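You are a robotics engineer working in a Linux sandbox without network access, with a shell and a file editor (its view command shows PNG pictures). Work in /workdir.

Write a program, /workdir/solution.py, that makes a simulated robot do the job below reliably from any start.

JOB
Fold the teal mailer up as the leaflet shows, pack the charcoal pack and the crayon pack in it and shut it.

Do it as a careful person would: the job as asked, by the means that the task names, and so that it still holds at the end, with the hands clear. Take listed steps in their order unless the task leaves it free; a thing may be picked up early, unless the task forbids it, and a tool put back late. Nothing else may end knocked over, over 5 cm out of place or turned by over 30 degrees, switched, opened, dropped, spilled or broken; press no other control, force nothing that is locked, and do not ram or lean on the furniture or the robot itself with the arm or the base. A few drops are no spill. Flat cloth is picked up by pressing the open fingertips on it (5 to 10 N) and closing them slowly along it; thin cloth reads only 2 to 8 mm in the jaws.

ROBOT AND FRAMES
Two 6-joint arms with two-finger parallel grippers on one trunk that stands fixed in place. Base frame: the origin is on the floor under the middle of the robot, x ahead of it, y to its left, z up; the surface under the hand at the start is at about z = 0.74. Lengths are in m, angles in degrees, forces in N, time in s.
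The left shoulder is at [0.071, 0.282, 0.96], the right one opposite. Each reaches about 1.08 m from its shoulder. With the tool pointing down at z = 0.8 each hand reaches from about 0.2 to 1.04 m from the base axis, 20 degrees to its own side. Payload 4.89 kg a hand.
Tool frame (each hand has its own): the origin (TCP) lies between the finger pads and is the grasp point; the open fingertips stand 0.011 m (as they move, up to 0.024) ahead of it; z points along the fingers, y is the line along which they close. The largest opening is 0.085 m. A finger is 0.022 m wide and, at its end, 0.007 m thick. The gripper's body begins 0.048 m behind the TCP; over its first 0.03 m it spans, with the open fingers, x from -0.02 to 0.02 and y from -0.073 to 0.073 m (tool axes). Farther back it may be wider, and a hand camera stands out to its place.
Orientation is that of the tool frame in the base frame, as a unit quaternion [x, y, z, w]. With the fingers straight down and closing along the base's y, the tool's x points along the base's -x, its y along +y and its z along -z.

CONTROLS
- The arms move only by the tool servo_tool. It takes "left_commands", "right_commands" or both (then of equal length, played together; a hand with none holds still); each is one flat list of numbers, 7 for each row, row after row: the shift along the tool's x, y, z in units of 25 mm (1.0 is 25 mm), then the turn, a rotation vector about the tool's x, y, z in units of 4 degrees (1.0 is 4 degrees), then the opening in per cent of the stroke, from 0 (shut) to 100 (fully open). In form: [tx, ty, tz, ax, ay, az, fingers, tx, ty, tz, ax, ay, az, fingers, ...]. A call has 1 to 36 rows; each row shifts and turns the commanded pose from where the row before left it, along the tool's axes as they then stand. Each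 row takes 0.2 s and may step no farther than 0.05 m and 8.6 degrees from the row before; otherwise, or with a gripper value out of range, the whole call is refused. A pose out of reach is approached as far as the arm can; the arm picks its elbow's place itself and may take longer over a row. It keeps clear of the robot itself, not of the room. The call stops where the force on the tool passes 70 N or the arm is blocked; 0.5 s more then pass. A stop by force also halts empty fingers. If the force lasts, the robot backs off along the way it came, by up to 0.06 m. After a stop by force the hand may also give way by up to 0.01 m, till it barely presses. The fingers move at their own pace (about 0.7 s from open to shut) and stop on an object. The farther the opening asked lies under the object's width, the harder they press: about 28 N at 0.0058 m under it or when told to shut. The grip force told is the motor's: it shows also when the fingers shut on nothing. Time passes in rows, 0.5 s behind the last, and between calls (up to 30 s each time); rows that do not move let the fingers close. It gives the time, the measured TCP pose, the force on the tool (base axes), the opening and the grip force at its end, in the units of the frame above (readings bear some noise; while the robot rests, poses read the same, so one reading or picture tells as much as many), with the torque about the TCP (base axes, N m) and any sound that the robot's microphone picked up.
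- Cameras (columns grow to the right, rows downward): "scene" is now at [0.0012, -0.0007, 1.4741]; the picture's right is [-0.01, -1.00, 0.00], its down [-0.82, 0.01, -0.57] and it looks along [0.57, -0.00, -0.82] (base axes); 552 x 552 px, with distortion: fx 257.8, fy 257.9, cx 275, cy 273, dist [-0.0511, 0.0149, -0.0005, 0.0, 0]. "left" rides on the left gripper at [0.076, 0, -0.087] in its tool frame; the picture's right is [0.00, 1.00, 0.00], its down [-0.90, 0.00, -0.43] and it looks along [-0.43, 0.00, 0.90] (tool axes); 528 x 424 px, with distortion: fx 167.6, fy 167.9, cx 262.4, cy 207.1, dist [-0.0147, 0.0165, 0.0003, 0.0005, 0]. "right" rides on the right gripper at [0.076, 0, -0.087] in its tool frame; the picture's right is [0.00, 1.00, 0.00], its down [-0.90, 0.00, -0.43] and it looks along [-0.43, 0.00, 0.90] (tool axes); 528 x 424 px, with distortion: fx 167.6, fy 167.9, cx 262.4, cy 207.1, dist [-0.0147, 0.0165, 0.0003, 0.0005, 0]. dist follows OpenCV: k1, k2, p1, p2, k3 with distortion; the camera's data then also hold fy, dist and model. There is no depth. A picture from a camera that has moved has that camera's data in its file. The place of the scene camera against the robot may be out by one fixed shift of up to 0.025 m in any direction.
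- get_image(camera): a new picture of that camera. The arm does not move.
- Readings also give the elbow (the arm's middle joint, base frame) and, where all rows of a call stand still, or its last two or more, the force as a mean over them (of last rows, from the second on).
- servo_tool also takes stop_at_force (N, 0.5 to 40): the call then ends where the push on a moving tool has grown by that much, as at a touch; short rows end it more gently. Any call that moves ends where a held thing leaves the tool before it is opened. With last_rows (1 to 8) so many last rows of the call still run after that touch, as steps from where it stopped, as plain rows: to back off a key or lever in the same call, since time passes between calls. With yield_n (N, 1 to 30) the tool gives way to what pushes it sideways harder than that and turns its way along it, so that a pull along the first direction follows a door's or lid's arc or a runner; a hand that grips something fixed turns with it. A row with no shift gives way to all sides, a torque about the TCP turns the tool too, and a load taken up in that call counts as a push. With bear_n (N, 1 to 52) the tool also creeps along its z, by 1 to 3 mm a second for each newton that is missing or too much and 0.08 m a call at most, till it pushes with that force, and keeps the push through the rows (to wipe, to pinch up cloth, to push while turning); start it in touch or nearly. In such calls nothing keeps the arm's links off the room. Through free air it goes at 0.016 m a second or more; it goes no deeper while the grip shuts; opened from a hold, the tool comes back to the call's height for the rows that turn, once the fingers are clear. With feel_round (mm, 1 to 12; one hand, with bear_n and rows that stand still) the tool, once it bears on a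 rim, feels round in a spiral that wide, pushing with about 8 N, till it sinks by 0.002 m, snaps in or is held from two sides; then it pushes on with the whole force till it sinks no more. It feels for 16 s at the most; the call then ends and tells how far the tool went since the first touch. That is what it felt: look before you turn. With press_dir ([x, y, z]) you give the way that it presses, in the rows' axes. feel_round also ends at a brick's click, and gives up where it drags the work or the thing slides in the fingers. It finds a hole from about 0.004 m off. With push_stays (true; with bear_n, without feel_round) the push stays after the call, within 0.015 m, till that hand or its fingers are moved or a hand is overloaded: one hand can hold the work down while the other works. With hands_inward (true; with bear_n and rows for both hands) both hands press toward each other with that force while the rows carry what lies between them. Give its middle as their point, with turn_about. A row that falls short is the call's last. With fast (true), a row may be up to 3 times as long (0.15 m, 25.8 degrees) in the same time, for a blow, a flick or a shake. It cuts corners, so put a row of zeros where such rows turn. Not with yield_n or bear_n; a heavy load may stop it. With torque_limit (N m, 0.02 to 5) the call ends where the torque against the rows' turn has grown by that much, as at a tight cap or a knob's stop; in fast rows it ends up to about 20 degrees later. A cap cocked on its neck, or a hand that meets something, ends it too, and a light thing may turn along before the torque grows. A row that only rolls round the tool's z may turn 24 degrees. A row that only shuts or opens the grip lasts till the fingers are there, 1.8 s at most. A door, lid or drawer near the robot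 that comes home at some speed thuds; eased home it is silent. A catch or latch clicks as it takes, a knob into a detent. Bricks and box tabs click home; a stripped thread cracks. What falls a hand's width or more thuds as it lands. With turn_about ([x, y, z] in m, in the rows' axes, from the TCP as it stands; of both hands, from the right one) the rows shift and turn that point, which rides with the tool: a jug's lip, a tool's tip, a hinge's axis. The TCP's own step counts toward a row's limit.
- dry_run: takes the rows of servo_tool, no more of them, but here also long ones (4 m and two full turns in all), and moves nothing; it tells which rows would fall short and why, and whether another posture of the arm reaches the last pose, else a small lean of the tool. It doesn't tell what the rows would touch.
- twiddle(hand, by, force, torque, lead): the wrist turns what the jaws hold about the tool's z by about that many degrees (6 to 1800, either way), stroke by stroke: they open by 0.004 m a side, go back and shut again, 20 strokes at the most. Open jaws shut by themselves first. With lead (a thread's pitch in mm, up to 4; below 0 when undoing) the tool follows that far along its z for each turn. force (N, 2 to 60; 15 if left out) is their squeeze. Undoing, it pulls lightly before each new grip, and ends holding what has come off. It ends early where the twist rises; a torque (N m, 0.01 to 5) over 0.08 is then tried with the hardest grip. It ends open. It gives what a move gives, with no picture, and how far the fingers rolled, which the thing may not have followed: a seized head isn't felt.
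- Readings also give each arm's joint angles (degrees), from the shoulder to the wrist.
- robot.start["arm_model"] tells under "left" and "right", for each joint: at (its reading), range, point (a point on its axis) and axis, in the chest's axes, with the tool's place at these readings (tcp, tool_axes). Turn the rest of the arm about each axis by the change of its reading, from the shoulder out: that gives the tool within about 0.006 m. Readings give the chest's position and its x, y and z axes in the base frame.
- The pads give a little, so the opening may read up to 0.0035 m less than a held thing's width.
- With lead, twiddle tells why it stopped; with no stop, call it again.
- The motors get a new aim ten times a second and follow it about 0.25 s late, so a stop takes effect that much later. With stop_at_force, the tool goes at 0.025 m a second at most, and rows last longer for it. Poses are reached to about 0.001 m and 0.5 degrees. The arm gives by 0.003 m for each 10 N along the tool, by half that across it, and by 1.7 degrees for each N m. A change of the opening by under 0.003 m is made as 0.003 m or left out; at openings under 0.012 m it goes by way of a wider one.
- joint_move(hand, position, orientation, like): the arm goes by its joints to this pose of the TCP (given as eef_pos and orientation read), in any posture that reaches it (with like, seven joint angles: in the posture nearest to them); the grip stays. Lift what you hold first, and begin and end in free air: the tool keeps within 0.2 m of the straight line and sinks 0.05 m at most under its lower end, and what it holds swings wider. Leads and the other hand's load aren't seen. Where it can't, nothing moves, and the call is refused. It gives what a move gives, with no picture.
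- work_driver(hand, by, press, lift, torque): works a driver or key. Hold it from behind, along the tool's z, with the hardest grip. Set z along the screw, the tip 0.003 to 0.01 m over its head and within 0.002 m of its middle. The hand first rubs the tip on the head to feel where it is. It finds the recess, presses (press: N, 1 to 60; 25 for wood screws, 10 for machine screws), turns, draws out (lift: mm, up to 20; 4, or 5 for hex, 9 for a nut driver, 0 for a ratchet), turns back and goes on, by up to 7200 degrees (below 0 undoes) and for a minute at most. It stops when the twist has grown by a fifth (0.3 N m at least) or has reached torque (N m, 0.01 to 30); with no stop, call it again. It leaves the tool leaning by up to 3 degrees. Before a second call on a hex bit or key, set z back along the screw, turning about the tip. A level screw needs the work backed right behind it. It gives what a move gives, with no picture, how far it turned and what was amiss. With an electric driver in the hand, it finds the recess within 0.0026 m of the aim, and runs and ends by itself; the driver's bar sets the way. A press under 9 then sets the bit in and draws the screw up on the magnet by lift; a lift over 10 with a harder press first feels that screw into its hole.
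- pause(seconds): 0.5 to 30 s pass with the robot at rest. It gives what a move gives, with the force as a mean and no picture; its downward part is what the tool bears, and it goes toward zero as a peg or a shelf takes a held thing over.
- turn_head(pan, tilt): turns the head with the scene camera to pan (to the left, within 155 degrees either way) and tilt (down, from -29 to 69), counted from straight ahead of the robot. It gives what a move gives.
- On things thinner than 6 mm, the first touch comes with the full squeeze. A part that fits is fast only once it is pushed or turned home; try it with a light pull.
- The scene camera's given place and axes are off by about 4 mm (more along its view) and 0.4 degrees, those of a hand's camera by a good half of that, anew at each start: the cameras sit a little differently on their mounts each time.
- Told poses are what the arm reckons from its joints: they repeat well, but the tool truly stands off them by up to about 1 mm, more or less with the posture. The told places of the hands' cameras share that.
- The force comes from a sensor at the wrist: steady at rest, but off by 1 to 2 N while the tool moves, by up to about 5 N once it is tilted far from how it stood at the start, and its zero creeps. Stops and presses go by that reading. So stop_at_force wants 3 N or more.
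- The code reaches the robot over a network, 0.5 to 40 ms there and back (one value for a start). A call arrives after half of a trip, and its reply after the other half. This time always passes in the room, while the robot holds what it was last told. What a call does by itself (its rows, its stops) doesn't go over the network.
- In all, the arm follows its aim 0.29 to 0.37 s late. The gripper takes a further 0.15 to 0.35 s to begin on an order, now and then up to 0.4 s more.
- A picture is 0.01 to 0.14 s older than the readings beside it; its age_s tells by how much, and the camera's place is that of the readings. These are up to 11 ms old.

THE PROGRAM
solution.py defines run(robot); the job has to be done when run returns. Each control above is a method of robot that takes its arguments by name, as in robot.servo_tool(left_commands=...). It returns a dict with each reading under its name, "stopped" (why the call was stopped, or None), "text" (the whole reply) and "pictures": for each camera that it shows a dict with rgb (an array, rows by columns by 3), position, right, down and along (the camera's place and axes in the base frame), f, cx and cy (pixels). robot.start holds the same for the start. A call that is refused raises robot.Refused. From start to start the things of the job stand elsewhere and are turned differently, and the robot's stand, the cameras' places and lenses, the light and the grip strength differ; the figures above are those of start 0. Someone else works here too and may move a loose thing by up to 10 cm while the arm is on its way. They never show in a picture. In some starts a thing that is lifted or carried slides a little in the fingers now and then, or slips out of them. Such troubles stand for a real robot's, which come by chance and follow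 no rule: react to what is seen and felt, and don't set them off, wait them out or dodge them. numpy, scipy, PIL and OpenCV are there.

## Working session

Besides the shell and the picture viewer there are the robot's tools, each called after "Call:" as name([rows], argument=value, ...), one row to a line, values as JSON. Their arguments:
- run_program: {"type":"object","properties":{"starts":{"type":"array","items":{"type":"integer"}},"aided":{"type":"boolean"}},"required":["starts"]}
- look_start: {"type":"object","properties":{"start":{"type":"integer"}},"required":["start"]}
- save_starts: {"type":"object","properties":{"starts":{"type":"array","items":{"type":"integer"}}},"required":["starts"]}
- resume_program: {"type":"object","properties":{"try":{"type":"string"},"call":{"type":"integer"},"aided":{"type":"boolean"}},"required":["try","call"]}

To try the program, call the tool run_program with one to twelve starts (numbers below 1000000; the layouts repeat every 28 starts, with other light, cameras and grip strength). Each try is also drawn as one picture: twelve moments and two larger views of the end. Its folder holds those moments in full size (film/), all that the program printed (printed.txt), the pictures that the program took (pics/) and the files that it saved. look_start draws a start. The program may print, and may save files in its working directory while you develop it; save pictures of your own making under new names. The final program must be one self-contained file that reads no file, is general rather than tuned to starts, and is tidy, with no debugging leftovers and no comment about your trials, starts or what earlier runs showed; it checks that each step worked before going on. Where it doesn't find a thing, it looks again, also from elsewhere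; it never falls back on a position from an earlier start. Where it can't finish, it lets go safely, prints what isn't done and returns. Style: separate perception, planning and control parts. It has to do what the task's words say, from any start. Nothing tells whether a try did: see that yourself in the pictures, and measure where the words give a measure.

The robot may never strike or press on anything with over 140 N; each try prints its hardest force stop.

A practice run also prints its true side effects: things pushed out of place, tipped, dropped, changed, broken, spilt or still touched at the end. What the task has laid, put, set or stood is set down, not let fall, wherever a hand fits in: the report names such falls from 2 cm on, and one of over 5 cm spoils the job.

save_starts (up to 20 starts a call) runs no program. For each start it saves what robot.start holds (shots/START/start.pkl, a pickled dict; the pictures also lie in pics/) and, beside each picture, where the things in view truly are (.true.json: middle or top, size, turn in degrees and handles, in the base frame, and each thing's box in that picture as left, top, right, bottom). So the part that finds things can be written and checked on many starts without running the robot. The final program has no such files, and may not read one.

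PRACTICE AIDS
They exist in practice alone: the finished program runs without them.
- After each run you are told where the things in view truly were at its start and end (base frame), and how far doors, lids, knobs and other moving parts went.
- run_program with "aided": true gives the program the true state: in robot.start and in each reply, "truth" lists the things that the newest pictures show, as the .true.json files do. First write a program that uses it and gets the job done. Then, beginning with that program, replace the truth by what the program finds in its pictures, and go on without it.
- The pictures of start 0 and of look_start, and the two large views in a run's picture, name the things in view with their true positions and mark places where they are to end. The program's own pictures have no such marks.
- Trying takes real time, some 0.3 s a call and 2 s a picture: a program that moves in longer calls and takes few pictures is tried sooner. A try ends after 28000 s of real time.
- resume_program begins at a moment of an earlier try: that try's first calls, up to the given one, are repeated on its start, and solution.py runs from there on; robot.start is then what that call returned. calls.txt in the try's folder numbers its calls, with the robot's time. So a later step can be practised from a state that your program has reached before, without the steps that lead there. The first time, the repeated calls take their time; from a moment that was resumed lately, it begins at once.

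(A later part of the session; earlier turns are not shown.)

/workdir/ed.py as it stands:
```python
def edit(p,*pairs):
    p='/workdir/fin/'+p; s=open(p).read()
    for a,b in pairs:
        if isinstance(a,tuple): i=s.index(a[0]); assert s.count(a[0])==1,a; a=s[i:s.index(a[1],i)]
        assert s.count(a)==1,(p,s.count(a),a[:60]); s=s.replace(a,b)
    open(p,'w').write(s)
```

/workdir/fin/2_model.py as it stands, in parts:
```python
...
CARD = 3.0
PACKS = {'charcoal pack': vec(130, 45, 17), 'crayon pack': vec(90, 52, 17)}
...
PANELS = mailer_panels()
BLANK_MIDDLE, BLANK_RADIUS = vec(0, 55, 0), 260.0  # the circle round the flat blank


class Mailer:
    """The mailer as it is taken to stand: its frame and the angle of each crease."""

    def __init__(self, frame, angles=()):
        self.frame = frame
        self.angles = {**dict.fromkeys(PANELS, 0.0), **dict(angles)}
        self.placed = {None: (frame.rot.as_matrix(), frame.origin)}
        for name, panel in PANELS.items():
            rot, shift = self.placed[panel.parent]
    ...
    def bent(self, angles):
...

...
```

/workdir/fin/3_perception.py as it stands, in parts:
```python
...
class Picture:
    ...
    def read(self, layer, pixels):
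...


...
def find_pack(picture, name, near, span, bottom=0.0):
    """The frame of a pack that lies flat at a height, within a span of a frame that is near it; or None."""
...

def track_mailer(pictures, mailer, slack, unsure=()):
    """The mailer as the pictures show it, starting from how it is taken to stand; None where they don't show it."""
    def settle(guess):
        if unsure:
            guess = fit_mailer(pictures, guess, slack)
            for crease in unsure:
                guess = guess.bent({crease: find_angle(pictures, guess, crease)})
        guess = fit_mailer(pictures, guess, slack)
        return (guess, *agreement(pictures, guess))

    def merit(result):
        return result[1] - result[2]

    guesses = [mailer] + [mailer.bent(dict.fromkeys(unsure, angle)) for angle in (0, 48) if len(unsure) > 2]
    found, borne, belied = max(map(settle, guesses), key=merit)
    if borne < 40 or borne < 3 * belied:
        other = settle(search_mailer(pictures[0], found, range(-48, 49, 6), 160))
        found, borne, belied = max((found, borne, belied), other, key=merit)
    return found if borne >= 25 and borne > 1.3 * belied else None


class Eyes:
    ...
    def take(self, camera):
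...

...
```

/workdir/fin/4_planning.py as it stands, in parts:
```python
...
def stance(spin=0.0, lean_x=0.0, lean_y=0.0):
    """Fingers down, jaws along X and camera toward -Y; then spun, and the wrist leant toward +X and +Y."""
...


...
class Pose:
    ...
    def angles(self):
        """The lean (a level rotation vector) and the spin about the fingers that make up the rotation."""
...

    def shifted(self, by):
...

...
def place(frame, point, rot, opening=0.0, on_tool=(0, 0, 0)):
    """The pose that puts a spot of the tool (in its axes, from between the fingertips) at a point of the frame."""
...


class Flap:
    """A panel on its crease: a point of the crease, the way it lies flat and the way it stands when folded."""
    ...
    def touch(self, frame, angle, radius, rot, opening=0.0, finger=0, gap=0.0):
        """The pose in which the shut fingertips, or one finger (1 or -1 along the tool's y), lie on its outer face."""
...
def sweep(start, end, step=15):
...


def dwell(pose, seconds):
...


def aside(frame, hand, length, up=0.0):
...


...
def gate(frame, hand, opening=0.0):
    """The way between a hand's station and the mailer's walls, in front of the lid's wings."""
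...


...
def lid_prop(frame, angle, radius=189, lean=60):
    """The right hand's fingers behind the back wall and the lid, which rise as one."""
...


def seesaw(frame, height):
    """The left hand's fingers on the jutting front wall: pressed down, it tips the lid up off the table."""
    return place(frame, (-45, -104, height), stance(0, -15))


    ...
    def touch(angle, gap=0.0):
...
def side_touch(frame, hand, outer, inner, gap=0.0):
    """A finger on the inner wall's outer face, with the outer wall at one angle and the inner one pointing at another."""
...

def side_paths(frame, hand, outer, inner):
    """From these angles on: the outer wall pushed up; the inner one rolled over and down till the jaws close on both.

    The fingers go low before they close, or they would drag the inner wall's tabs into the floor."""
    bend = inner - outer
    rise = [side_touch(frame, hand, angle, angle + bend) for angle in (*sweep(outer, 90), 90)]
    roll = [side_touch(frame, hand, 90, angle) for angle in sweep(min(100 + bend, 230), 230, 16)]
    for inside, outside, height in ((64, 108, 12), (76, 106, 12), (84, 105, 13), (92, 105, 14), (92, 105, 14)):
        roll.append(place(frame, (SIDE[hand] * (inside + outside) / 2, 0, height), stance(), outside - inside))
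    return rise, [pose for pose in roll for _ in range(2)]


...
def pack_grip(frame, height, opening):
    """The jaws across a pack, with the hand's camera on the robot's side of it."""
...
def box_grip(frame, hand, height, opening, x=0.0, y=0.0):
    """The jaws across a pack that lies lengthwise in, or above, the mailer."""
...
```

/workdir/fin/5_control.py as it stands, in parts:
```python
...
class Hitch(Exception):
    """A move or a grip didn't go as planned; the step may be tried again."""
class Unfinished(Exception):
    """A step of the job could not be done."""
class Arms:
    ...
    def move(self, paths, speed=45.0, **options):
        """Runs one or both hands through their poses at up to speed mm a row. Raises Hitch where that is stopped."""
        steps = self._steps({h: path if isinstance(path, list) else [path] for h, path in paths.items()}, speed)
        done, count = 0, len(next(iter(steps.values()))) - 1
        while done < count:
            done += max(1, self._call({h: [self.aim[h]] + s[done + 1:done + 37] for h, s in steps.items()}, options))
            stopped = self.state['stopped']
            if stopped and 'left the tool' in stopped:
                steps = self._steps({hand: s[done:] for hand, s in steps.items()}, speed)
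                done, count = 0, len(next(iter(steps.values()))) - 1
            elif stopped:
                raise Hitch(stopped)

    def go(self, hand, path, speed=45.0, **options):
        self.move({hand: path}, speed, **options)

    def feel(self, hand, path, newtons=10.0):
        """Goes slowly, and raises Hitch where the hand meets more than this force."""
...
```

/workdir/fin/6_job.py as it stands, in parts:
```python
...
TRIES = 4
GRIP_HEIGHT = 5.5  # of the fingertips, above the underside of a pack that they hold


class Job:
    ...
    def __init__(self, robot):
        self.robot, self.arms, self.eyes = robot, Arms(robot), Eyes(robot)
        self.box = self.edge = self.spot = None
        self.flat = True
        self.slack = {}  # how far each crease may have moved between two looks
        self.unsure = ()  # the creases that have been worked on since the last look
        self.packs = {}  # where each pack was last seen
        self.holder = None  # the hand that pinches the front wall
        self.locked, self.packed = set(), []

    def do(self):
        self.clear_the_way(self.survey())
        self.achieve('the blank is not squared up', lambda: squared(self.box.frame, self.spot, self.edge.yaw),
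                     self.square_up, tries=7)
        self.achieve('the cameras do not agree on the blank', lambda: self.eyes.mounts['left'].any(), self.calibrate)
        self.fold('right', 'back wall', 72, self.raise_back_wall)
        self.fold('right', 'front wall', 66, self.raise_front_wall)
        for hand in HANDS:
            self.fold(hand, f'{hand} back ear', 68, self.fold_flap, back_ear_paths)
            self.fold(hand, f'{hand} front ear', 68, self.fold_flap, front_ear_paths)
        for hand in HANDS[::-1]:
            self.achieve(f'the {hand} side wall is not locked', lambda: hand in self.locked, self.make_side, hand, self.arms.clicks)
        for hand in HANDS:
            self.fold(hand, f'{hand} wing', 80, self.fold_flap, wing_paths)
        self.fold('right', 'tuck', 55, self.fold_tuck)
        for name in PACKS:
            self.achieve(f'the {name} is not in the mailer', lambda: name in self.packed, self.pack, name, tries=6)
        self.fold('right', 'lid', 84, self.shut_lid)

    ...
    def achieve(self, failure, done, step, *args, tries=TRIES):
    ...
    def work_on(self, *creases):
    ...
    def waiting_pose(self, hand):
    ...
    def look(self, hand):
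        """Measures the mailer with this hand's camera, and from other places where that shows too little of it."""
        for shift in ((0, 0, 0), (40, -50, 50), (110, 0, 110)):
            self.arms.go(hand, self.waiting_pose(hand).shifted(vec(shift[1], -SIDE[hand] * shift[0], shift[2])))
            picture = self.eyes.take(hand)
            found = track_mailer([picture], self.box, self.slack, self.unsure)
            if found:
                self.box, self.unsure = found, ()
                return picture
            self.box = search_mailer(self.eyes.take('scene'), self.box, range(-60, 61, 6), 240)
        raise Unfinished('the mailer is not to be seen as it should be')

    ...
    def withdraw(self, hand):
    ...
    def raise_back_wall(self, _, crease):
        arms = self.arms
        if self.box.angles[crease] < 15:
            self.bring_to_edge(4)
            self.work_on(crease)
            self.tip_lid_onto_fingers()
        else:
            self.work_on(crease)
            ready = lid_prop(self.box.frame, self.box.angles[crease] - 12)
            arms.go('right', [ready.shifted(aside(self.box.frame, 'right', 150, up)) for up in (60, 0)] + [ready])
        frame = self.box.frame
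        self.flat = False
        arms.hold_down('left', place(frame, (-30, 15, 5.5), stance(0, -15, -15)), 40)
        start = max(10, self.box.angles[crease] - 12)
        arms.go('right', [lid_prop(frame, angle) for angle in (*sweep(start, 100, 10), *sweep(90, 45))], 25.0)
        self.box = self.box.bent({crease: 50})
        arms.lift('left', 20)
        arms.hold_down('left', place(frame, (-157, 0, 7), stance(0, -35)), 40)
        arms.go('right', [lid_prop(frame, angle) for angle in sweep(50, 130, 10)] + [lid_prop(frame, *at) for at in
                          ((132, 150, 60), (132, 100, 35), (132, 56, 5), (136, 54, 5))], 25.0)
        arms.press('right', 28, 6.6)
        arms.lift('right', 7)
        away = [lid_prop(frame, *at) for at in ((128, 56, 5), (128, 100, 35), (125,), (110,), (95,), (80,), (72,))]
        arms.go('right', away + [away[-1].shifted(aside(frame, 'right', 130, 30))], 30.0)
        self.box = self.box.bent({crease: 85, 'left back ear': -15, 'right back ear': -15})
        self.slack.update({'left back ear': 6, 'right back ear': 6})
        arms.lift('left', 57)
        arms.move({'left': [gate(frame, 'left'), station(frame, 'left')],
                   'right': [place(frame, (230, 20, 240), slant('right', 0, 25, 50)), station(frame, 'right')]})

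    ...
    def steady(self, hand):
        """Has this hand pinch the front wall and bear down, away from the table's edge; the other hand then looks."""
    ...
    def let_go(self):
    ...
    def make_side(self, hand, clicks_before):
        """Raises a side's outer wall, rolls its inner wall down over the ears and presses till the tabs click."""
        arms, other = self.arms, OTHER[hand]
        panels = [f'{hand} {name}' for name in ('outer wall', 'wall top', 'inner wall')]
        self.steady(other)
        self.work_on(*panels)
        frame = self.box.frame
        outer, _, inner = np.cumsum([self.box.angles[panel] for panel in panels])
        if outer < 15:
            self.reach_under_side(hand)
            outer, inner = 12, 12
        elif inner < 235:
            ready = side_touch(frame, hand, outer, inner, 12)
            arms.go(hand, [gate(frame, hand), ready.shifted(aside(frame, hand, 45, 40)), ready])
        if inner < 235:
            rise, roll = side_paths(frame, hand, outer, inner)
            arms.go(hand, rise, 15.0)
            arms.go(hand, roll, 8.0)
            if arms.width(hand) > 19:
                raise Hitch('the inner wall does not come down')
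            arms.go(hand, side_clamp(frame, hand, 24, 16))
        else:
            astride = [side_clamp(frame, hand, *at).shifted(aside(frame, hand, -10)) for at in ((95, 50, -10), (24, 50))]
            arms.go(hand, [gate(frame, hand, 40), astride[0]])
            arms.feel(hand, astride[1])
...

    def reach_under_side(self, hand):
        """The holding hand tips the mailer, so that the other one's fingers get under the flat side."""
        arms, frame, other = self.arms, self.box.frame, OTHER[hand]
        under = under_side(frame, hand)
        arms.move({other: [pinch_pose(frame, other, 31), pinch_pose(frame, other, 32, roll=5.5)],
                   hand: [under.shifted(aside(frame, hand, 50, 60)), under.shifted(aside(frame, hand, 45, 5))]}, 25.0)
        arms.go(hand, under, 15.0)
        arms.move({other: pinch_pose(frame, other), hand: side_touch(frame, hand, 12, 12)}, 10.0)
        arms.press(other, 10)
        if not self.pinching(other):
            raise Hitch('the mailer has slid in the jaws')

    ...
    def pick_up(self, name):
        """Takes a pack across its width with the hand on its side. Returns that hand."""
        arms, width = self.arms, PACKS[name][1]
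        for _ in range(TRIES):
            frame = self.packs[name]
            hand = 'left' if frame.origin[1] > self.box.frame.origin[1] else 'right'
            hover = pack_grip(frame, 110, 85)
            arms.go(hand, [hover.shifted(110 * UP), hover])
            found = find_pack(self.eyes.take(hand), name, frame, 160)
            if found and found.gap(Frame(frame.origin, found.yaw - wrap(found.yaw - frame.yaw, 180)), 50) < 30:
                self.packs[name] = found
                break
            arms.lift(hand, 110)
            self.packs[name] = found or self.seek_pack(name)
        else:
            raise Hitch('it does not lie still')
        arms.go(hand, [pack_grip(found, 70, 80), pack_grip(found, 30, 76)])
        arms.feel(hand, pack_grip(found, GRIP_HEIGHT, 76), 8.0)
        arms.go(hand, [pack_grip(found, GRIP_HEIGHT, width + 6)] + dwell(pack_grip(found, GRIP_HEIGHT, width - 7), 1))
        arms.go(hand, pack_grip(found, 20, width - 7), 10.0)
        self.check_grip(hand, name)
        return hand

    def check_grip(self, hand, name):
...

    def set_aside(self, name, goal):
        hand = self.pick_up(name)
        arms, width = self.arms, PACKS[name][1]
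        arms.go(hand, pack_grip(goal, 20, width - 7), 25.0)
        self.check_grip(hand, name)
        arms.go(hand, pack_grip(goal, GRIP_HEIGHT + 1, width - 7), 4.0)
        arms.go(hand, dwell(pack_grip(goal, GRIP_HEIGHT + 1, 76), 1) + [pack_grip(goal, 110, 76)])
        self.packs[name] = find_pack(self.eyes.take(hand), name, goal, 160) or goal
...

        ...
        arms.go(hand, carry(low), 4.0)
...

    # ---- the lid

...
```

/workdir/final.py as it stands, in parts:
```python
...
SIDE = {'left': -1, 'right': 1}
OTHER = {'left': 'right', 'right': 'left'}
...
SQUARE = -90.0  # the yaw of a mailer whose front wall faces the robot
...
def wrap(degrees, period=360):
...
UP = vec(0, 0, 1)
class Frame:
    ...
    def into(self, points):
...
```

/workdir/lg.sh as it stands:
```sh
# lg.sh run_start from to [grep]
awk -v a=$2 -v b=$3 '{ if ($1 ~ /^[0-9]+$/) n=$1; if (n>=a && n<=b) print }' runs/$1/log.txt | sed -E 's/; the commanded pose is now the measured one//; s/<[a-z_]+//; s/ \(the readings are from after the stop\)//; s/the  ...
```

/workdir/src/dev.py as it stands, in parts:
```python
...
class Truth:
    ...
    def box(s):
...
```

View /workdir/runs/051_start15/film.png

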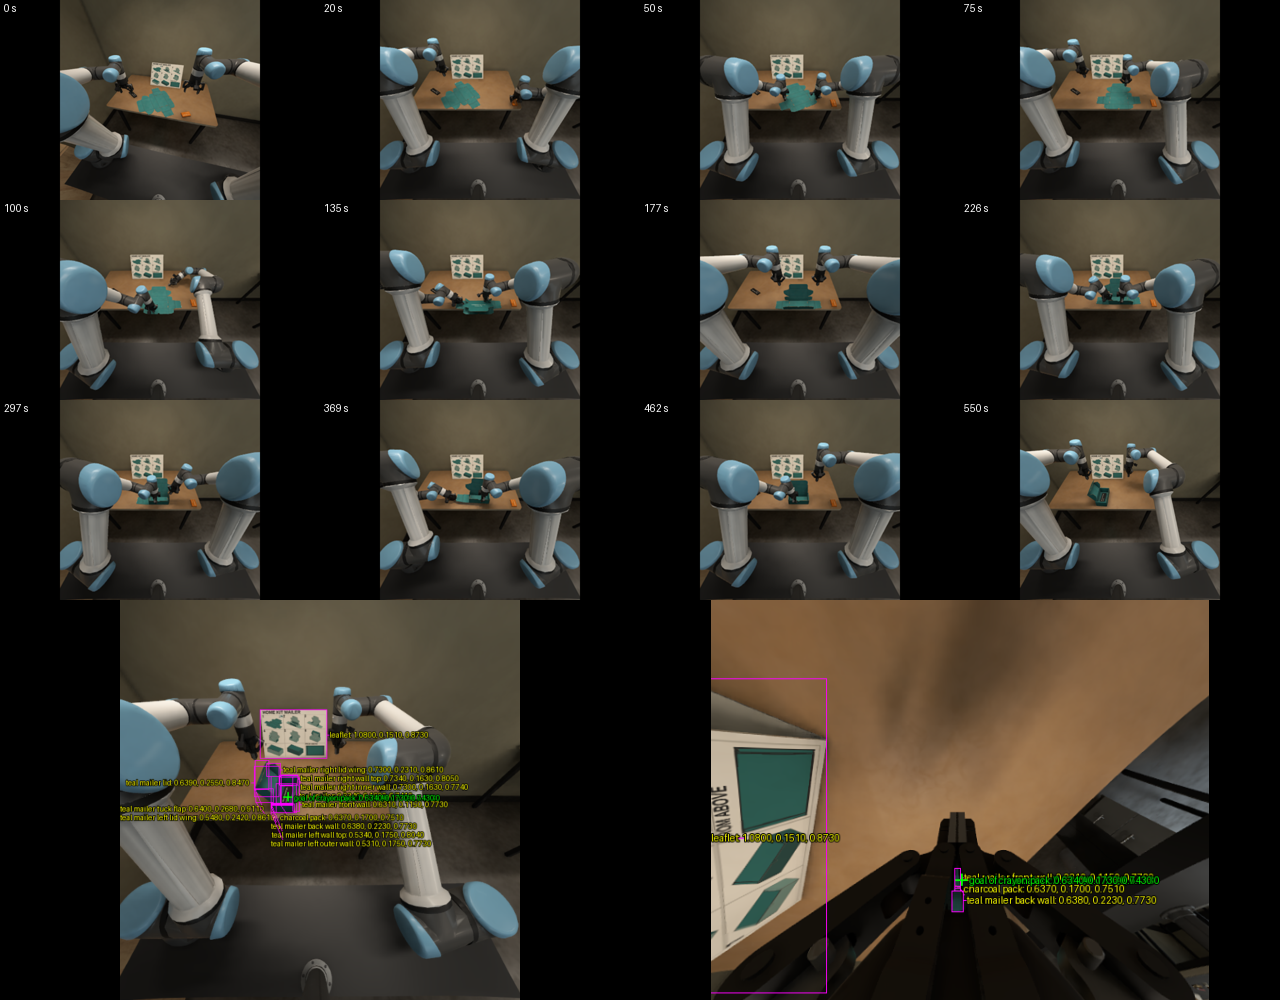

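```bash
cd /workdir && for s in 9 0 24; do echo == $s; ./lg.sh 050_start$s 0 400 "BW=|make_side|pack:" | cut -c1-150 | head -60; done
```

```text
== 9
62 raise_back_wall:12 L[-31 15 8]F2w0 BW=6 L=4 |[-0.5 -1.3 0.6] tilt2 
65 raise_back_wall:14 R[62 198 125]F5w0 BW=44 L=2 |[-0.4 -0.6 0.7] 
71 raise_back_wall:18 R[62 22 46]F3w0 BW=130 |[-1.2 -3.5 0.4] 
72 raise_back_wall:20 R[61 25 22]F25w0 BW=146 LBE=-20 RBE=-20 |[-1.2 -3.5 0.4] 
73 raise_back_wall:21 R[61 25 19]F27w0 BW=151 LBE=-37 RBE=-37 |[-1.2 -3.5 0.4] 
74 raise_back_wall:22 R[62 23 24]F4w0 BW=146 LBE=-31 RBE=-31 |[-1.2 -3.5 0.4] 
75 raise_back_wall:24 R[191 125 205]F5w0 BW=87 LBE=-15 RBE=-15 |[-1.4 -3.5 0.4] 
 SEE 79 right [204 101] BW=88 err[-0.1 0.1 -0.3] 
82 raise_front_wall:9 L[-40 22 7]F1w0 BW=84 |[0.5 -0.1 0.2] 
95 steady:16 R[25 -55 31]F1w3 BW=81 FW=90 |[0.7 0.3 -0.] 
102 fold_flap:6 L[-74 32 21]F4w0 BW=77 LBE=147 |[0.2 1.8 0.3] 
140 make_side:8 L[-30 -55 49]F1w3 R[261 -11 13]F3w0 FW=84 LOW=4 |[-2.5 -1. -0.2] tilt8 
141 make_side:10 R[216 -11 8]F3w0 |[-2.5 -1.2 -0.2] tilt8 
142 make_side:11 L[-25 -54 30]F1w3 R[218 -11 18]F3w0 FW=90 LOW=1 RIW=6 ROW=12 RWT=7 |[-0.9 0.2 -0.1] 
143 make_side:12 L[-25 -54 30]F13w3 |[-0.9 0.2 -0.1] 
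144 make_side:13 R[111 -9 118]F2w0 RBE=88 RFE=89 ROW=85 |[-1.1 0.4 0.2] 
145 make_side:15 R[90 -0 12]F2w30 RIW=98 ROW=89 RWT=61 |[-0.5 0.6 0.] stopped in row 36 (right hand): the held thing left the tool 
146 make_side:15 R[97 -1 13]F4w16 RIW=114 |[0.5 0.4 -0.2] 
147 make_side:18 R[99 24 24]F5w17 BW=79 RIW=120 RWT=54 |[0.3 2.2 0.5] 
148 make_side:23 R[100 24 23]F13w9 RWT=59 |[0.3 1.6 0.5] 
149 make_side:24 R[100 24 17]F50w10 RIW=115 RWT=65 |[0.1 1.6 0.6] 
150 make_side:25 R[99 23 15]F42w16 BW=82 RIW=106 RWT=70 |[0.1 1.6 0.6] 
151 make_side:23 R[99 23 15]F43w10 RIW=109 |[0.1 2.2 0.6] 
152 make_side:24 R[100 23 14]F49w10 RIW=98 RWT=82 |[0.1 2.2 0.6] click, click 
153 make_side:25 R[100 24 15]F41w16 RIW=92 RWT=88 |[0.1 2.2 0.6] 
154 make_side:28 R[102 -10 75]F4w30 BW=88 |[0.9 1.2 -0.1] 
168 make_side:8 R[29 -55 49]F1w3 L[-261 -9 13]F2w0 |[7.1 -0.9 -0.] tilt1 
169 make_side:10 L[-216 -10 8]F3w0 |[6.9 -0.9 -0.] tilt1 
170 make_side:11 R[27 -52 45]F34w3 L[-218 -9 19]F3w0 |[4.4 2.1 0.1] 
171 make_side:12 R[26 -52 45]F11w3 |[3.4 2.1 -0.1] tilt1 
172 make_side:13 L[-112 -10 117]F1w0 |[3.4 2.1 -0.1] 
173 make_side:15 L[-91 0 12]F1w30 |[3.4 2.1 -0.1] 
174 make_side:15 L[-99 0 14]F0w13 |[3.4 2.1 -0.1] 
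175 make_side:18 L[-101 24 24]F2w16 |[3.4 2.1 -0.1] 
176 make_side:23 L[-100 24 15]F2w8 |[3.4 2.1 -0.1] 
177 make_side:24 L[-100 25 9]F50w8 |[3.4 1.9 -0.4] 
178 make_side:25 L[-100 25 10]F27w16 |[3.4 1.9 -0.4] 
179 make_side:23 L[-100 24 10]F17w8 |[3.4 1.9 -0.4] 
180 make_side:24 L[-100 24 9]F53w8 |[3.4 1.3 -0.4] 
181 make_side:25 L[-100 24 9]F28w15 |[3.4 1.3 -0.4] 
182 make_side:28 L[-100 -13 80]F2w30 |[3.1 1.1 -0.] 
196 make_side:8 R[29 -53 49]F1w3 L[-262 -11 13]F2w0 |[1.9 0.8 0.2] tilt6 
197 make_side:10 L[-217 -10 8]F3w0 |[1.9 1. -0.] tilt6 
198 make_side:11 R[25 -54 31]F1w3 L[-219 -11 19]F4w0 LIW=6 LOW=13 LWT=7 |[0.3 0.5 0.1] tilt1 
199 make_side:12 R[25 -54 30]F13w3 |[0.1 0.5 0.2] 
200 make_side:13 L[-111 -10 118]F2w0 LFE=89 LOW=85 |[0.3 1.3 -0.1] 
201 make_side:15 L[-91 1 13]F2w28 LBE=90 LIW=61 LOW=90 LWT=99 |[-0.1 1.3 -0.] 
202 make_side:15 L[-97 1 15]F4w16 LIW=99 LWT=74 |[-0.5 1.3 -0.1] 
203 make_side:18 L[-101 24 24]F2w16 LIW=106 LWT=70 |[-0.5 1.9 -0.2] 
204 make_side:23 L[-100 24 20]F7w10 LIW=110 |[-0.7 1.7 -0.1] 
205 make_side:24 L[-100 23 15]F51w10 |[-0.5 1.7 -0.2] 
206 make_side:25 L[-99 24 14]F39w16 LIW=85 LWT=95 |[-0.5 1.7 -0.2] click, click 
207 make_side:28 L[-101 -12 76]F2w30 |[-1.5 1.3 0.5] 
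256 pack:14 L[-214 -50 95]F1w44 |[-1.1 1.8 0.6] ch[619. 210. 840.]t0 
257 pack:17 L[0 -0 86]F1w44 |[-1.1 2.2 0.5] ch[661. -6. 831.]t0 
258 pack:20 L[1 0 24]F1w44 |[-1.2 2. 0.6] ch[661. -7. 770.]t0 
259 pack:21 L[1 0 17]F4w44 |[-1.2 2. 0.6] ch[661. -7. 763.]t0 
260 pack:22 L[1 1 18]F6w50 |[-1.2 1.2 0.5] ch[661. -7. 751.]t0 
261 pack:23 L[1 -50 131]F1w50 |[-1.1 1.2 0.5] 
271 pack:14 R[216 -50 95]F2w52 |[-0.9 2.2 0.7] cr[602. -221. 841.]t0 
== 0
41 raise_back_wall:12 L[-30 15 8]F3w0 BW=6 L=4 |[-2.2 -2.6 0.9] tilt1 
44 raise_back_wall:14 R[61 197 125]F5w0 BW=44 L=2 |[-2.2 -1.9 1.] 
50 raise_back_wall:18 R[61 22 45]F4w0 BW=131 |[-3.2 -4. 0.5] 
51 raise_back_wall:20 R[61 25 23]F24w0 BW=146 LBE=-19 RBE=-19 |[-3.2 -4.5 0.5] 
52 raise_back_wall:21 R[60 25 19]F26w0 BW=151 LBE=-36 RBE=-36 |[-3.2 -4.5 0.5] 
53 raise_back_wall:22 R[62 23 26]F4w0 BW=145 LBE=-27 RBE=-27 |[-3. -4.8 0.1] 
54 raise_back_wall:24 R[192 124 206]F4w0 BW=86 LBE=-15 RBE=-15 |[-2.9 -4.8 0.1] 
 SEE 58 right [201 57] BW=87 err[0.9 1. -0.1] 
66 slide:4 L[-169 56 218]F0w0 R[171 57 219]F1w0 BW=83 |[17.8 -32.7 -1.2] 
70 slide:4 L[-171 56 219]F1w0 R[170 56 219]F0w0 BW=77 |[28.1 -41. -0.9] 
74 slide:4 L[-170 56 220]F0w0 R[170 56 219]F0w0 BW=70 |[15.4 -30. -19.] 
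87 slide:2 L[-152 137 110]F1w0 R[165 -25 111]F0w0 BW=40 L=62 |[8.8 -0.8 4.5] tilt1 
99 slide:2 L[-163 120 111]F1w0 R[161 -30 111]F1w0 BW=44 FW=0 LBE=-5 |[11.1 -6. 9.8] 
107 slide:2 L[-146 178 111]F1w0 R[143 -30 111]F0w0 BW=28 LBE=-3 L=71 RBE=-4 |[1.2 -9.8 2.3] tilt1 
113 slide:2 L[-151 117 1]F0w0 R[164 -37 3]F9w0 BW=31 FW=5 RFE=-3 |[14.8 49.3 -0.2] tilt5 stopped in row 20 (right hand): LIMIT at 85 N 
== 24
```

```bash
cd /workdir
python3 - <<'E'
exec(open('ed.py').read())
edit('5_control.py',
("""            elif stopped:
                raise Hitch(stopped)
""","""            elif stopped:
                raise Hitch(stopped)
            elif any(np.linalg.norm(self.aim[h].tip - steps[h][done].tip) > 15 for h in set(steps) - self.pressing):
                raise Hitch('a pose is out of reach')
"""))
edit('4_planning.py',
("""def seesaw(frame, height):""",'''def beside_lid(frame, angle):
    """The right hand's way in behind the lid, from its side."""
    ready = lid_prop(frame, angle)
    return [ready.shifted(aside(frame, 'right', 150, up)) for up in (60, 0)] + [ready]


def seesaw(frame, height):'''),
(("def side_paths(","    for inside, outside"),'''def side_hook(frame, hand, outer, gap=0.0):
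    """One finger on the outer wall, the other high above an inner wall that is curled already."""
    s = SIDE[hand]
    return Flap((s * 103.3, 0, CARD / 2), (s, 0, 0), UP).touch(frame, outer, 48, stance(0, s * 30), 85, -s, gap)


def side_paths(frame, hand, outer, inner):
    """From these angles on: a pose just short of the side, the outer wall pushed up, and the inner one rolled over.

    The fingers go low before they close, or they would drag the inner wall's tabs into the floor."""
    bend = inner - outer
    if bend > 60:
        ready, rise = side_hook(frame, hand, outer, 16), [side_hook(frame, hand, angle) for angle in (*sweep(outer, 90), 90)]
        roll = [place(frame, (SIDE[hand] * 73, 0, 56), stance(), 70), side_touch(frame, hand, 90, 230)]
    else:
        ready = side_touch(frame, hand, outer, inner, 12)
        rise = [side_touch(frame, hand, angle, angle + bend) for angle in (*sweep(outer, 90), 90)]
        roll = [side_touch(frame, hand, 90, angle) for angle in sweep(100 + bend, 230, 16)]
'''),
("    return rise, [pose for pose in roll for _ in range(2)]","    return ready, rise, [pose for pose in roll for _ in range(2)]"))
edit('3_perception.py',
("def track_mailer(pictures, mailer, slack, unsure=()):","def track_mailer(pictures, mailer, slack, unsure=()):"),
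("    guesses = [mailer] + [mailer.bent(dict.fromkeys(unsure, angle)) for angle in (0, 48) if len(unsure) > 2]",
 "    guesses = [mailer] + [mailer.bent(dict(zip(unsure, angles))) for angles in LOOSE_SIDES if len(unsure) == 3]"))
edit('2_model.py',
("class Mailer:","LOOSE_SIDES = ((0, 0, 0), (52, 35, 72))  # the three creases of a side that lies flat, and of one that has sprung back\n\n\nclass Mailer:"),
("the circle round the flat blank\n\n\nLOOSE","the circle round the flat blank\nLOOSE"))
edit('6_job.py',
("GRIP_HEIGHT = 5.5  # of the fingertips, above the underside of a pack that they hold\n",
 "GRIP_HEIGHT = 7.0  # of the fingertips, above the underside of a pack that they hold\nDEEPEST = 19.0  # any lower in the mailer, the open fingers would wedge between its front and back walls\n"),
("""            ready = lid_prop(self.box.frame, self.box.angles[crease] - 12)
            arms.go('right', [ready.shifted(aside(self.box.frame, 'right', 150, up)) for up in (60, 0)] + [ready])
""","""            arms.go('right', beside_lid(self.box.frame, self.box.angles[crease] - 12))
"""),
(("        self.steady(other)\n        self.work_on(*panels)","            arms.go(hand, rise, 15.0)"),"""        self.steady(other)
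        if not self.locked and self.box.angles['back wall'] < 84:
            self.straighten_back_wall()
        self.work_on(*panels)
        frame = self.box.frame
        outer, _, inner = np.cumsum([self.box.angles[panel] for panel in panels])
        if inner < 235:
            ready, rise, roll = side_paths(frame, hand, *((12, 12) if outer < 15 else (outer, inner)))
            if outer < 15:
                self.reach_under_side(hand)
            else:
                arms.go(hand, [gate(frame, hand), ready.shifted(aside(frame, hand, 25, 70)), ready])
"""),
("    def reach_under_side(self, hand):",'''    def straighten_back_wall(self):
        """Pushes the back wall upright: while it sags, its ears stand too high for a side to close over them."""
        way = beside_lid(self.box.frame, self.box.angles['back wall'] - 10)
        self.arms.go('right', way)
        push = [lid_prop(self.box.frame, angle) for angle in (85, 95, 104)]
        self.arms.go('right', push + dwell(push[-1], 2) + push[::-1] + way[-1:], 10.0)
        self.arms.go('right', way[::-1])
        self.box = self.box.bent({'back wall': 86})
        self.look('right')

    def reach_under_side(self, hand):'''),
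("""            self.achieve(f'the {name} is not in the mailer', lambda: name in self.packed, self.pack, name, tries=6)
""","""            self.achieve(f'the {name} is not in the mailer', lambda: self.holds(name), self.pack, name, tries=6)
"""),
("        self.locked, self.packed = set(), []\n","        self.locked, self.carried = set(), set()\n"),
("self.box = self.edge = self.spot = None","self.box = self.edge = self.spot = self.view = None"),
("""                self.box, self.unsure = found, ()
                return picture
""","""                self.box, self.unsure, self.view = found, (), picture
                if not self.flat and abs(wrap(found.frame.yaw - SQUARE)) > 50:
                    raise Unfinished('the mailer has been turned away from the hands')
                return picture
"""),
(("    def set_aside(self","    # ---- the lid"),'''    def set_down(self, hand, name, frame):
        """Takes the pack low over the table to a place, and lets go of it there."""
        arms, width = self.arms, PACKS[name][1]
        arms.go(hand, pack_grip(frame, 22, width - 7), 25.0)
        self.check_grip(hand, name)
        arms.go(hand, pack_grip(frame, GRIP_HEIGHT + 1, width - 7), 4.0)
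        arms.go(hand, dwell(pack_grip(frame, GRIP_HEIGHT + 1, 76), 1) + [pack_grip(frame, 110, 76)])
        self.packs[name] = find_pack(self.eyes.take(hand), name, frame, 160) or frame
        arms.go(hand, [pack_grip(frame, 200, 40), self.waiting_pose(hand)])

    def set_aside(self, name, goal):
        self.set_down(self.pick_up(name), name, goal)

    def holds(self, name):
        """Whether the last look shows the pack lying in the mailer."""
        found = name in self.carried and find_pack(self.view, name, self.box.frame, 70, stack_height(name))
        return bool(found) and np.all(np.abs(self.box.frame.into(found.origin)[:2]) < (60, 35))

    def pack(self, name):
        """Lays a pack in the middle of the mailer, on top of what is in it."""
        if self.holder:
            hand = self.holder
            self.let_go()
            self.look(hand)
        hand = self.pick_up(name)
        arms, width = self.arms, PACKS[name][1]
        self.carried.add(name)
        self.look(OTHER[hand])
        frame = self.box.frame
        way = carry_path(frame, hand, self.packs[name], width - 7)
        arms.go(hand, way[:-3], 30.0)
        self.check_grip(hand, name)
        arms.go(hand, way[-3:], 35.0)
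        self.check_grip(hand, name)
        low = max(stack_height(name) + GRIP_HEIGHT + 1.5, DEEPEST)
        try:
            arms.feel(hand, box_grip(frame, hand, low + 6, width - 7))
        except Hitch:
            self.check_grip(hand, name)
            arms.go(hand, way[::-1], 30.0)
            self.set_down(hand, name, self.packs[name])
            raise
        arms.go(hand, box_grip(frame, hand, low, width - 7), 4.0)
        arms.go(hand, dwell(box_grip(frame, hand, low, width + 4), 1) + [box_grip(frame, hand, low + 12, width + 4)], 6.0)
        arms.go(hand, dwell(box_grip(frame, hand, low + 18, 20), 0.8) + [box_grip(frame, hand, 85, 20), box_grip(frame, hand, 130, 20, y=-50)], 20.0)
        self.withdraw(hand)
        self.look(hand)

'''),
("pack_grip(found, 20, width - 7), 10.0)","pack_grip(found, 22, width - 7), 10.0)"))
s=open('fin/4_planning.py').read()
s+='''

def carry_path(frame, hand, pack, opening):
    """From where a pack lay: low over the table to the mailer's side, then up and in under the lid's wings."""
    x, y, _ = frame.into(pack.origin)
    return [pack_grip(pack, 30, opening)] + [box_grip(frame, hand, height, opening, *at) for *at, height in (
        (max(abs(x), 240), y, 30), (240, -50, 30), (215, -50, 97), (20, -50, 97), (0, -10, 92), (0, 0, 86))]


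def stack_height(name):
    """How high a pack's underside lies in the mailer, with the packs that go in before it under it."""
    names = list(PACKS)
    return CARD + sum(PACKS[other][2] for other in names[:names.index(name)])
'''
open('fin/4_planning.py','w').write(s)
E
bash mk.sh && python3 mock.py 0 24 2>&1 | tail -5
```

```text
start 0 The mailer is folded, packed and shut.
  calls 254 time 500 far: {}
start 24 The mailer is folded, packed and shut.
  calls 254 time 507 far: {'tip_lid_onto_fingers:2r': 906, 'tip_lid_onto_fingers:4r': 907, 'tip_lid_onto_fingers:5r': 900, 'raise_back_wall:13r': 879}
```

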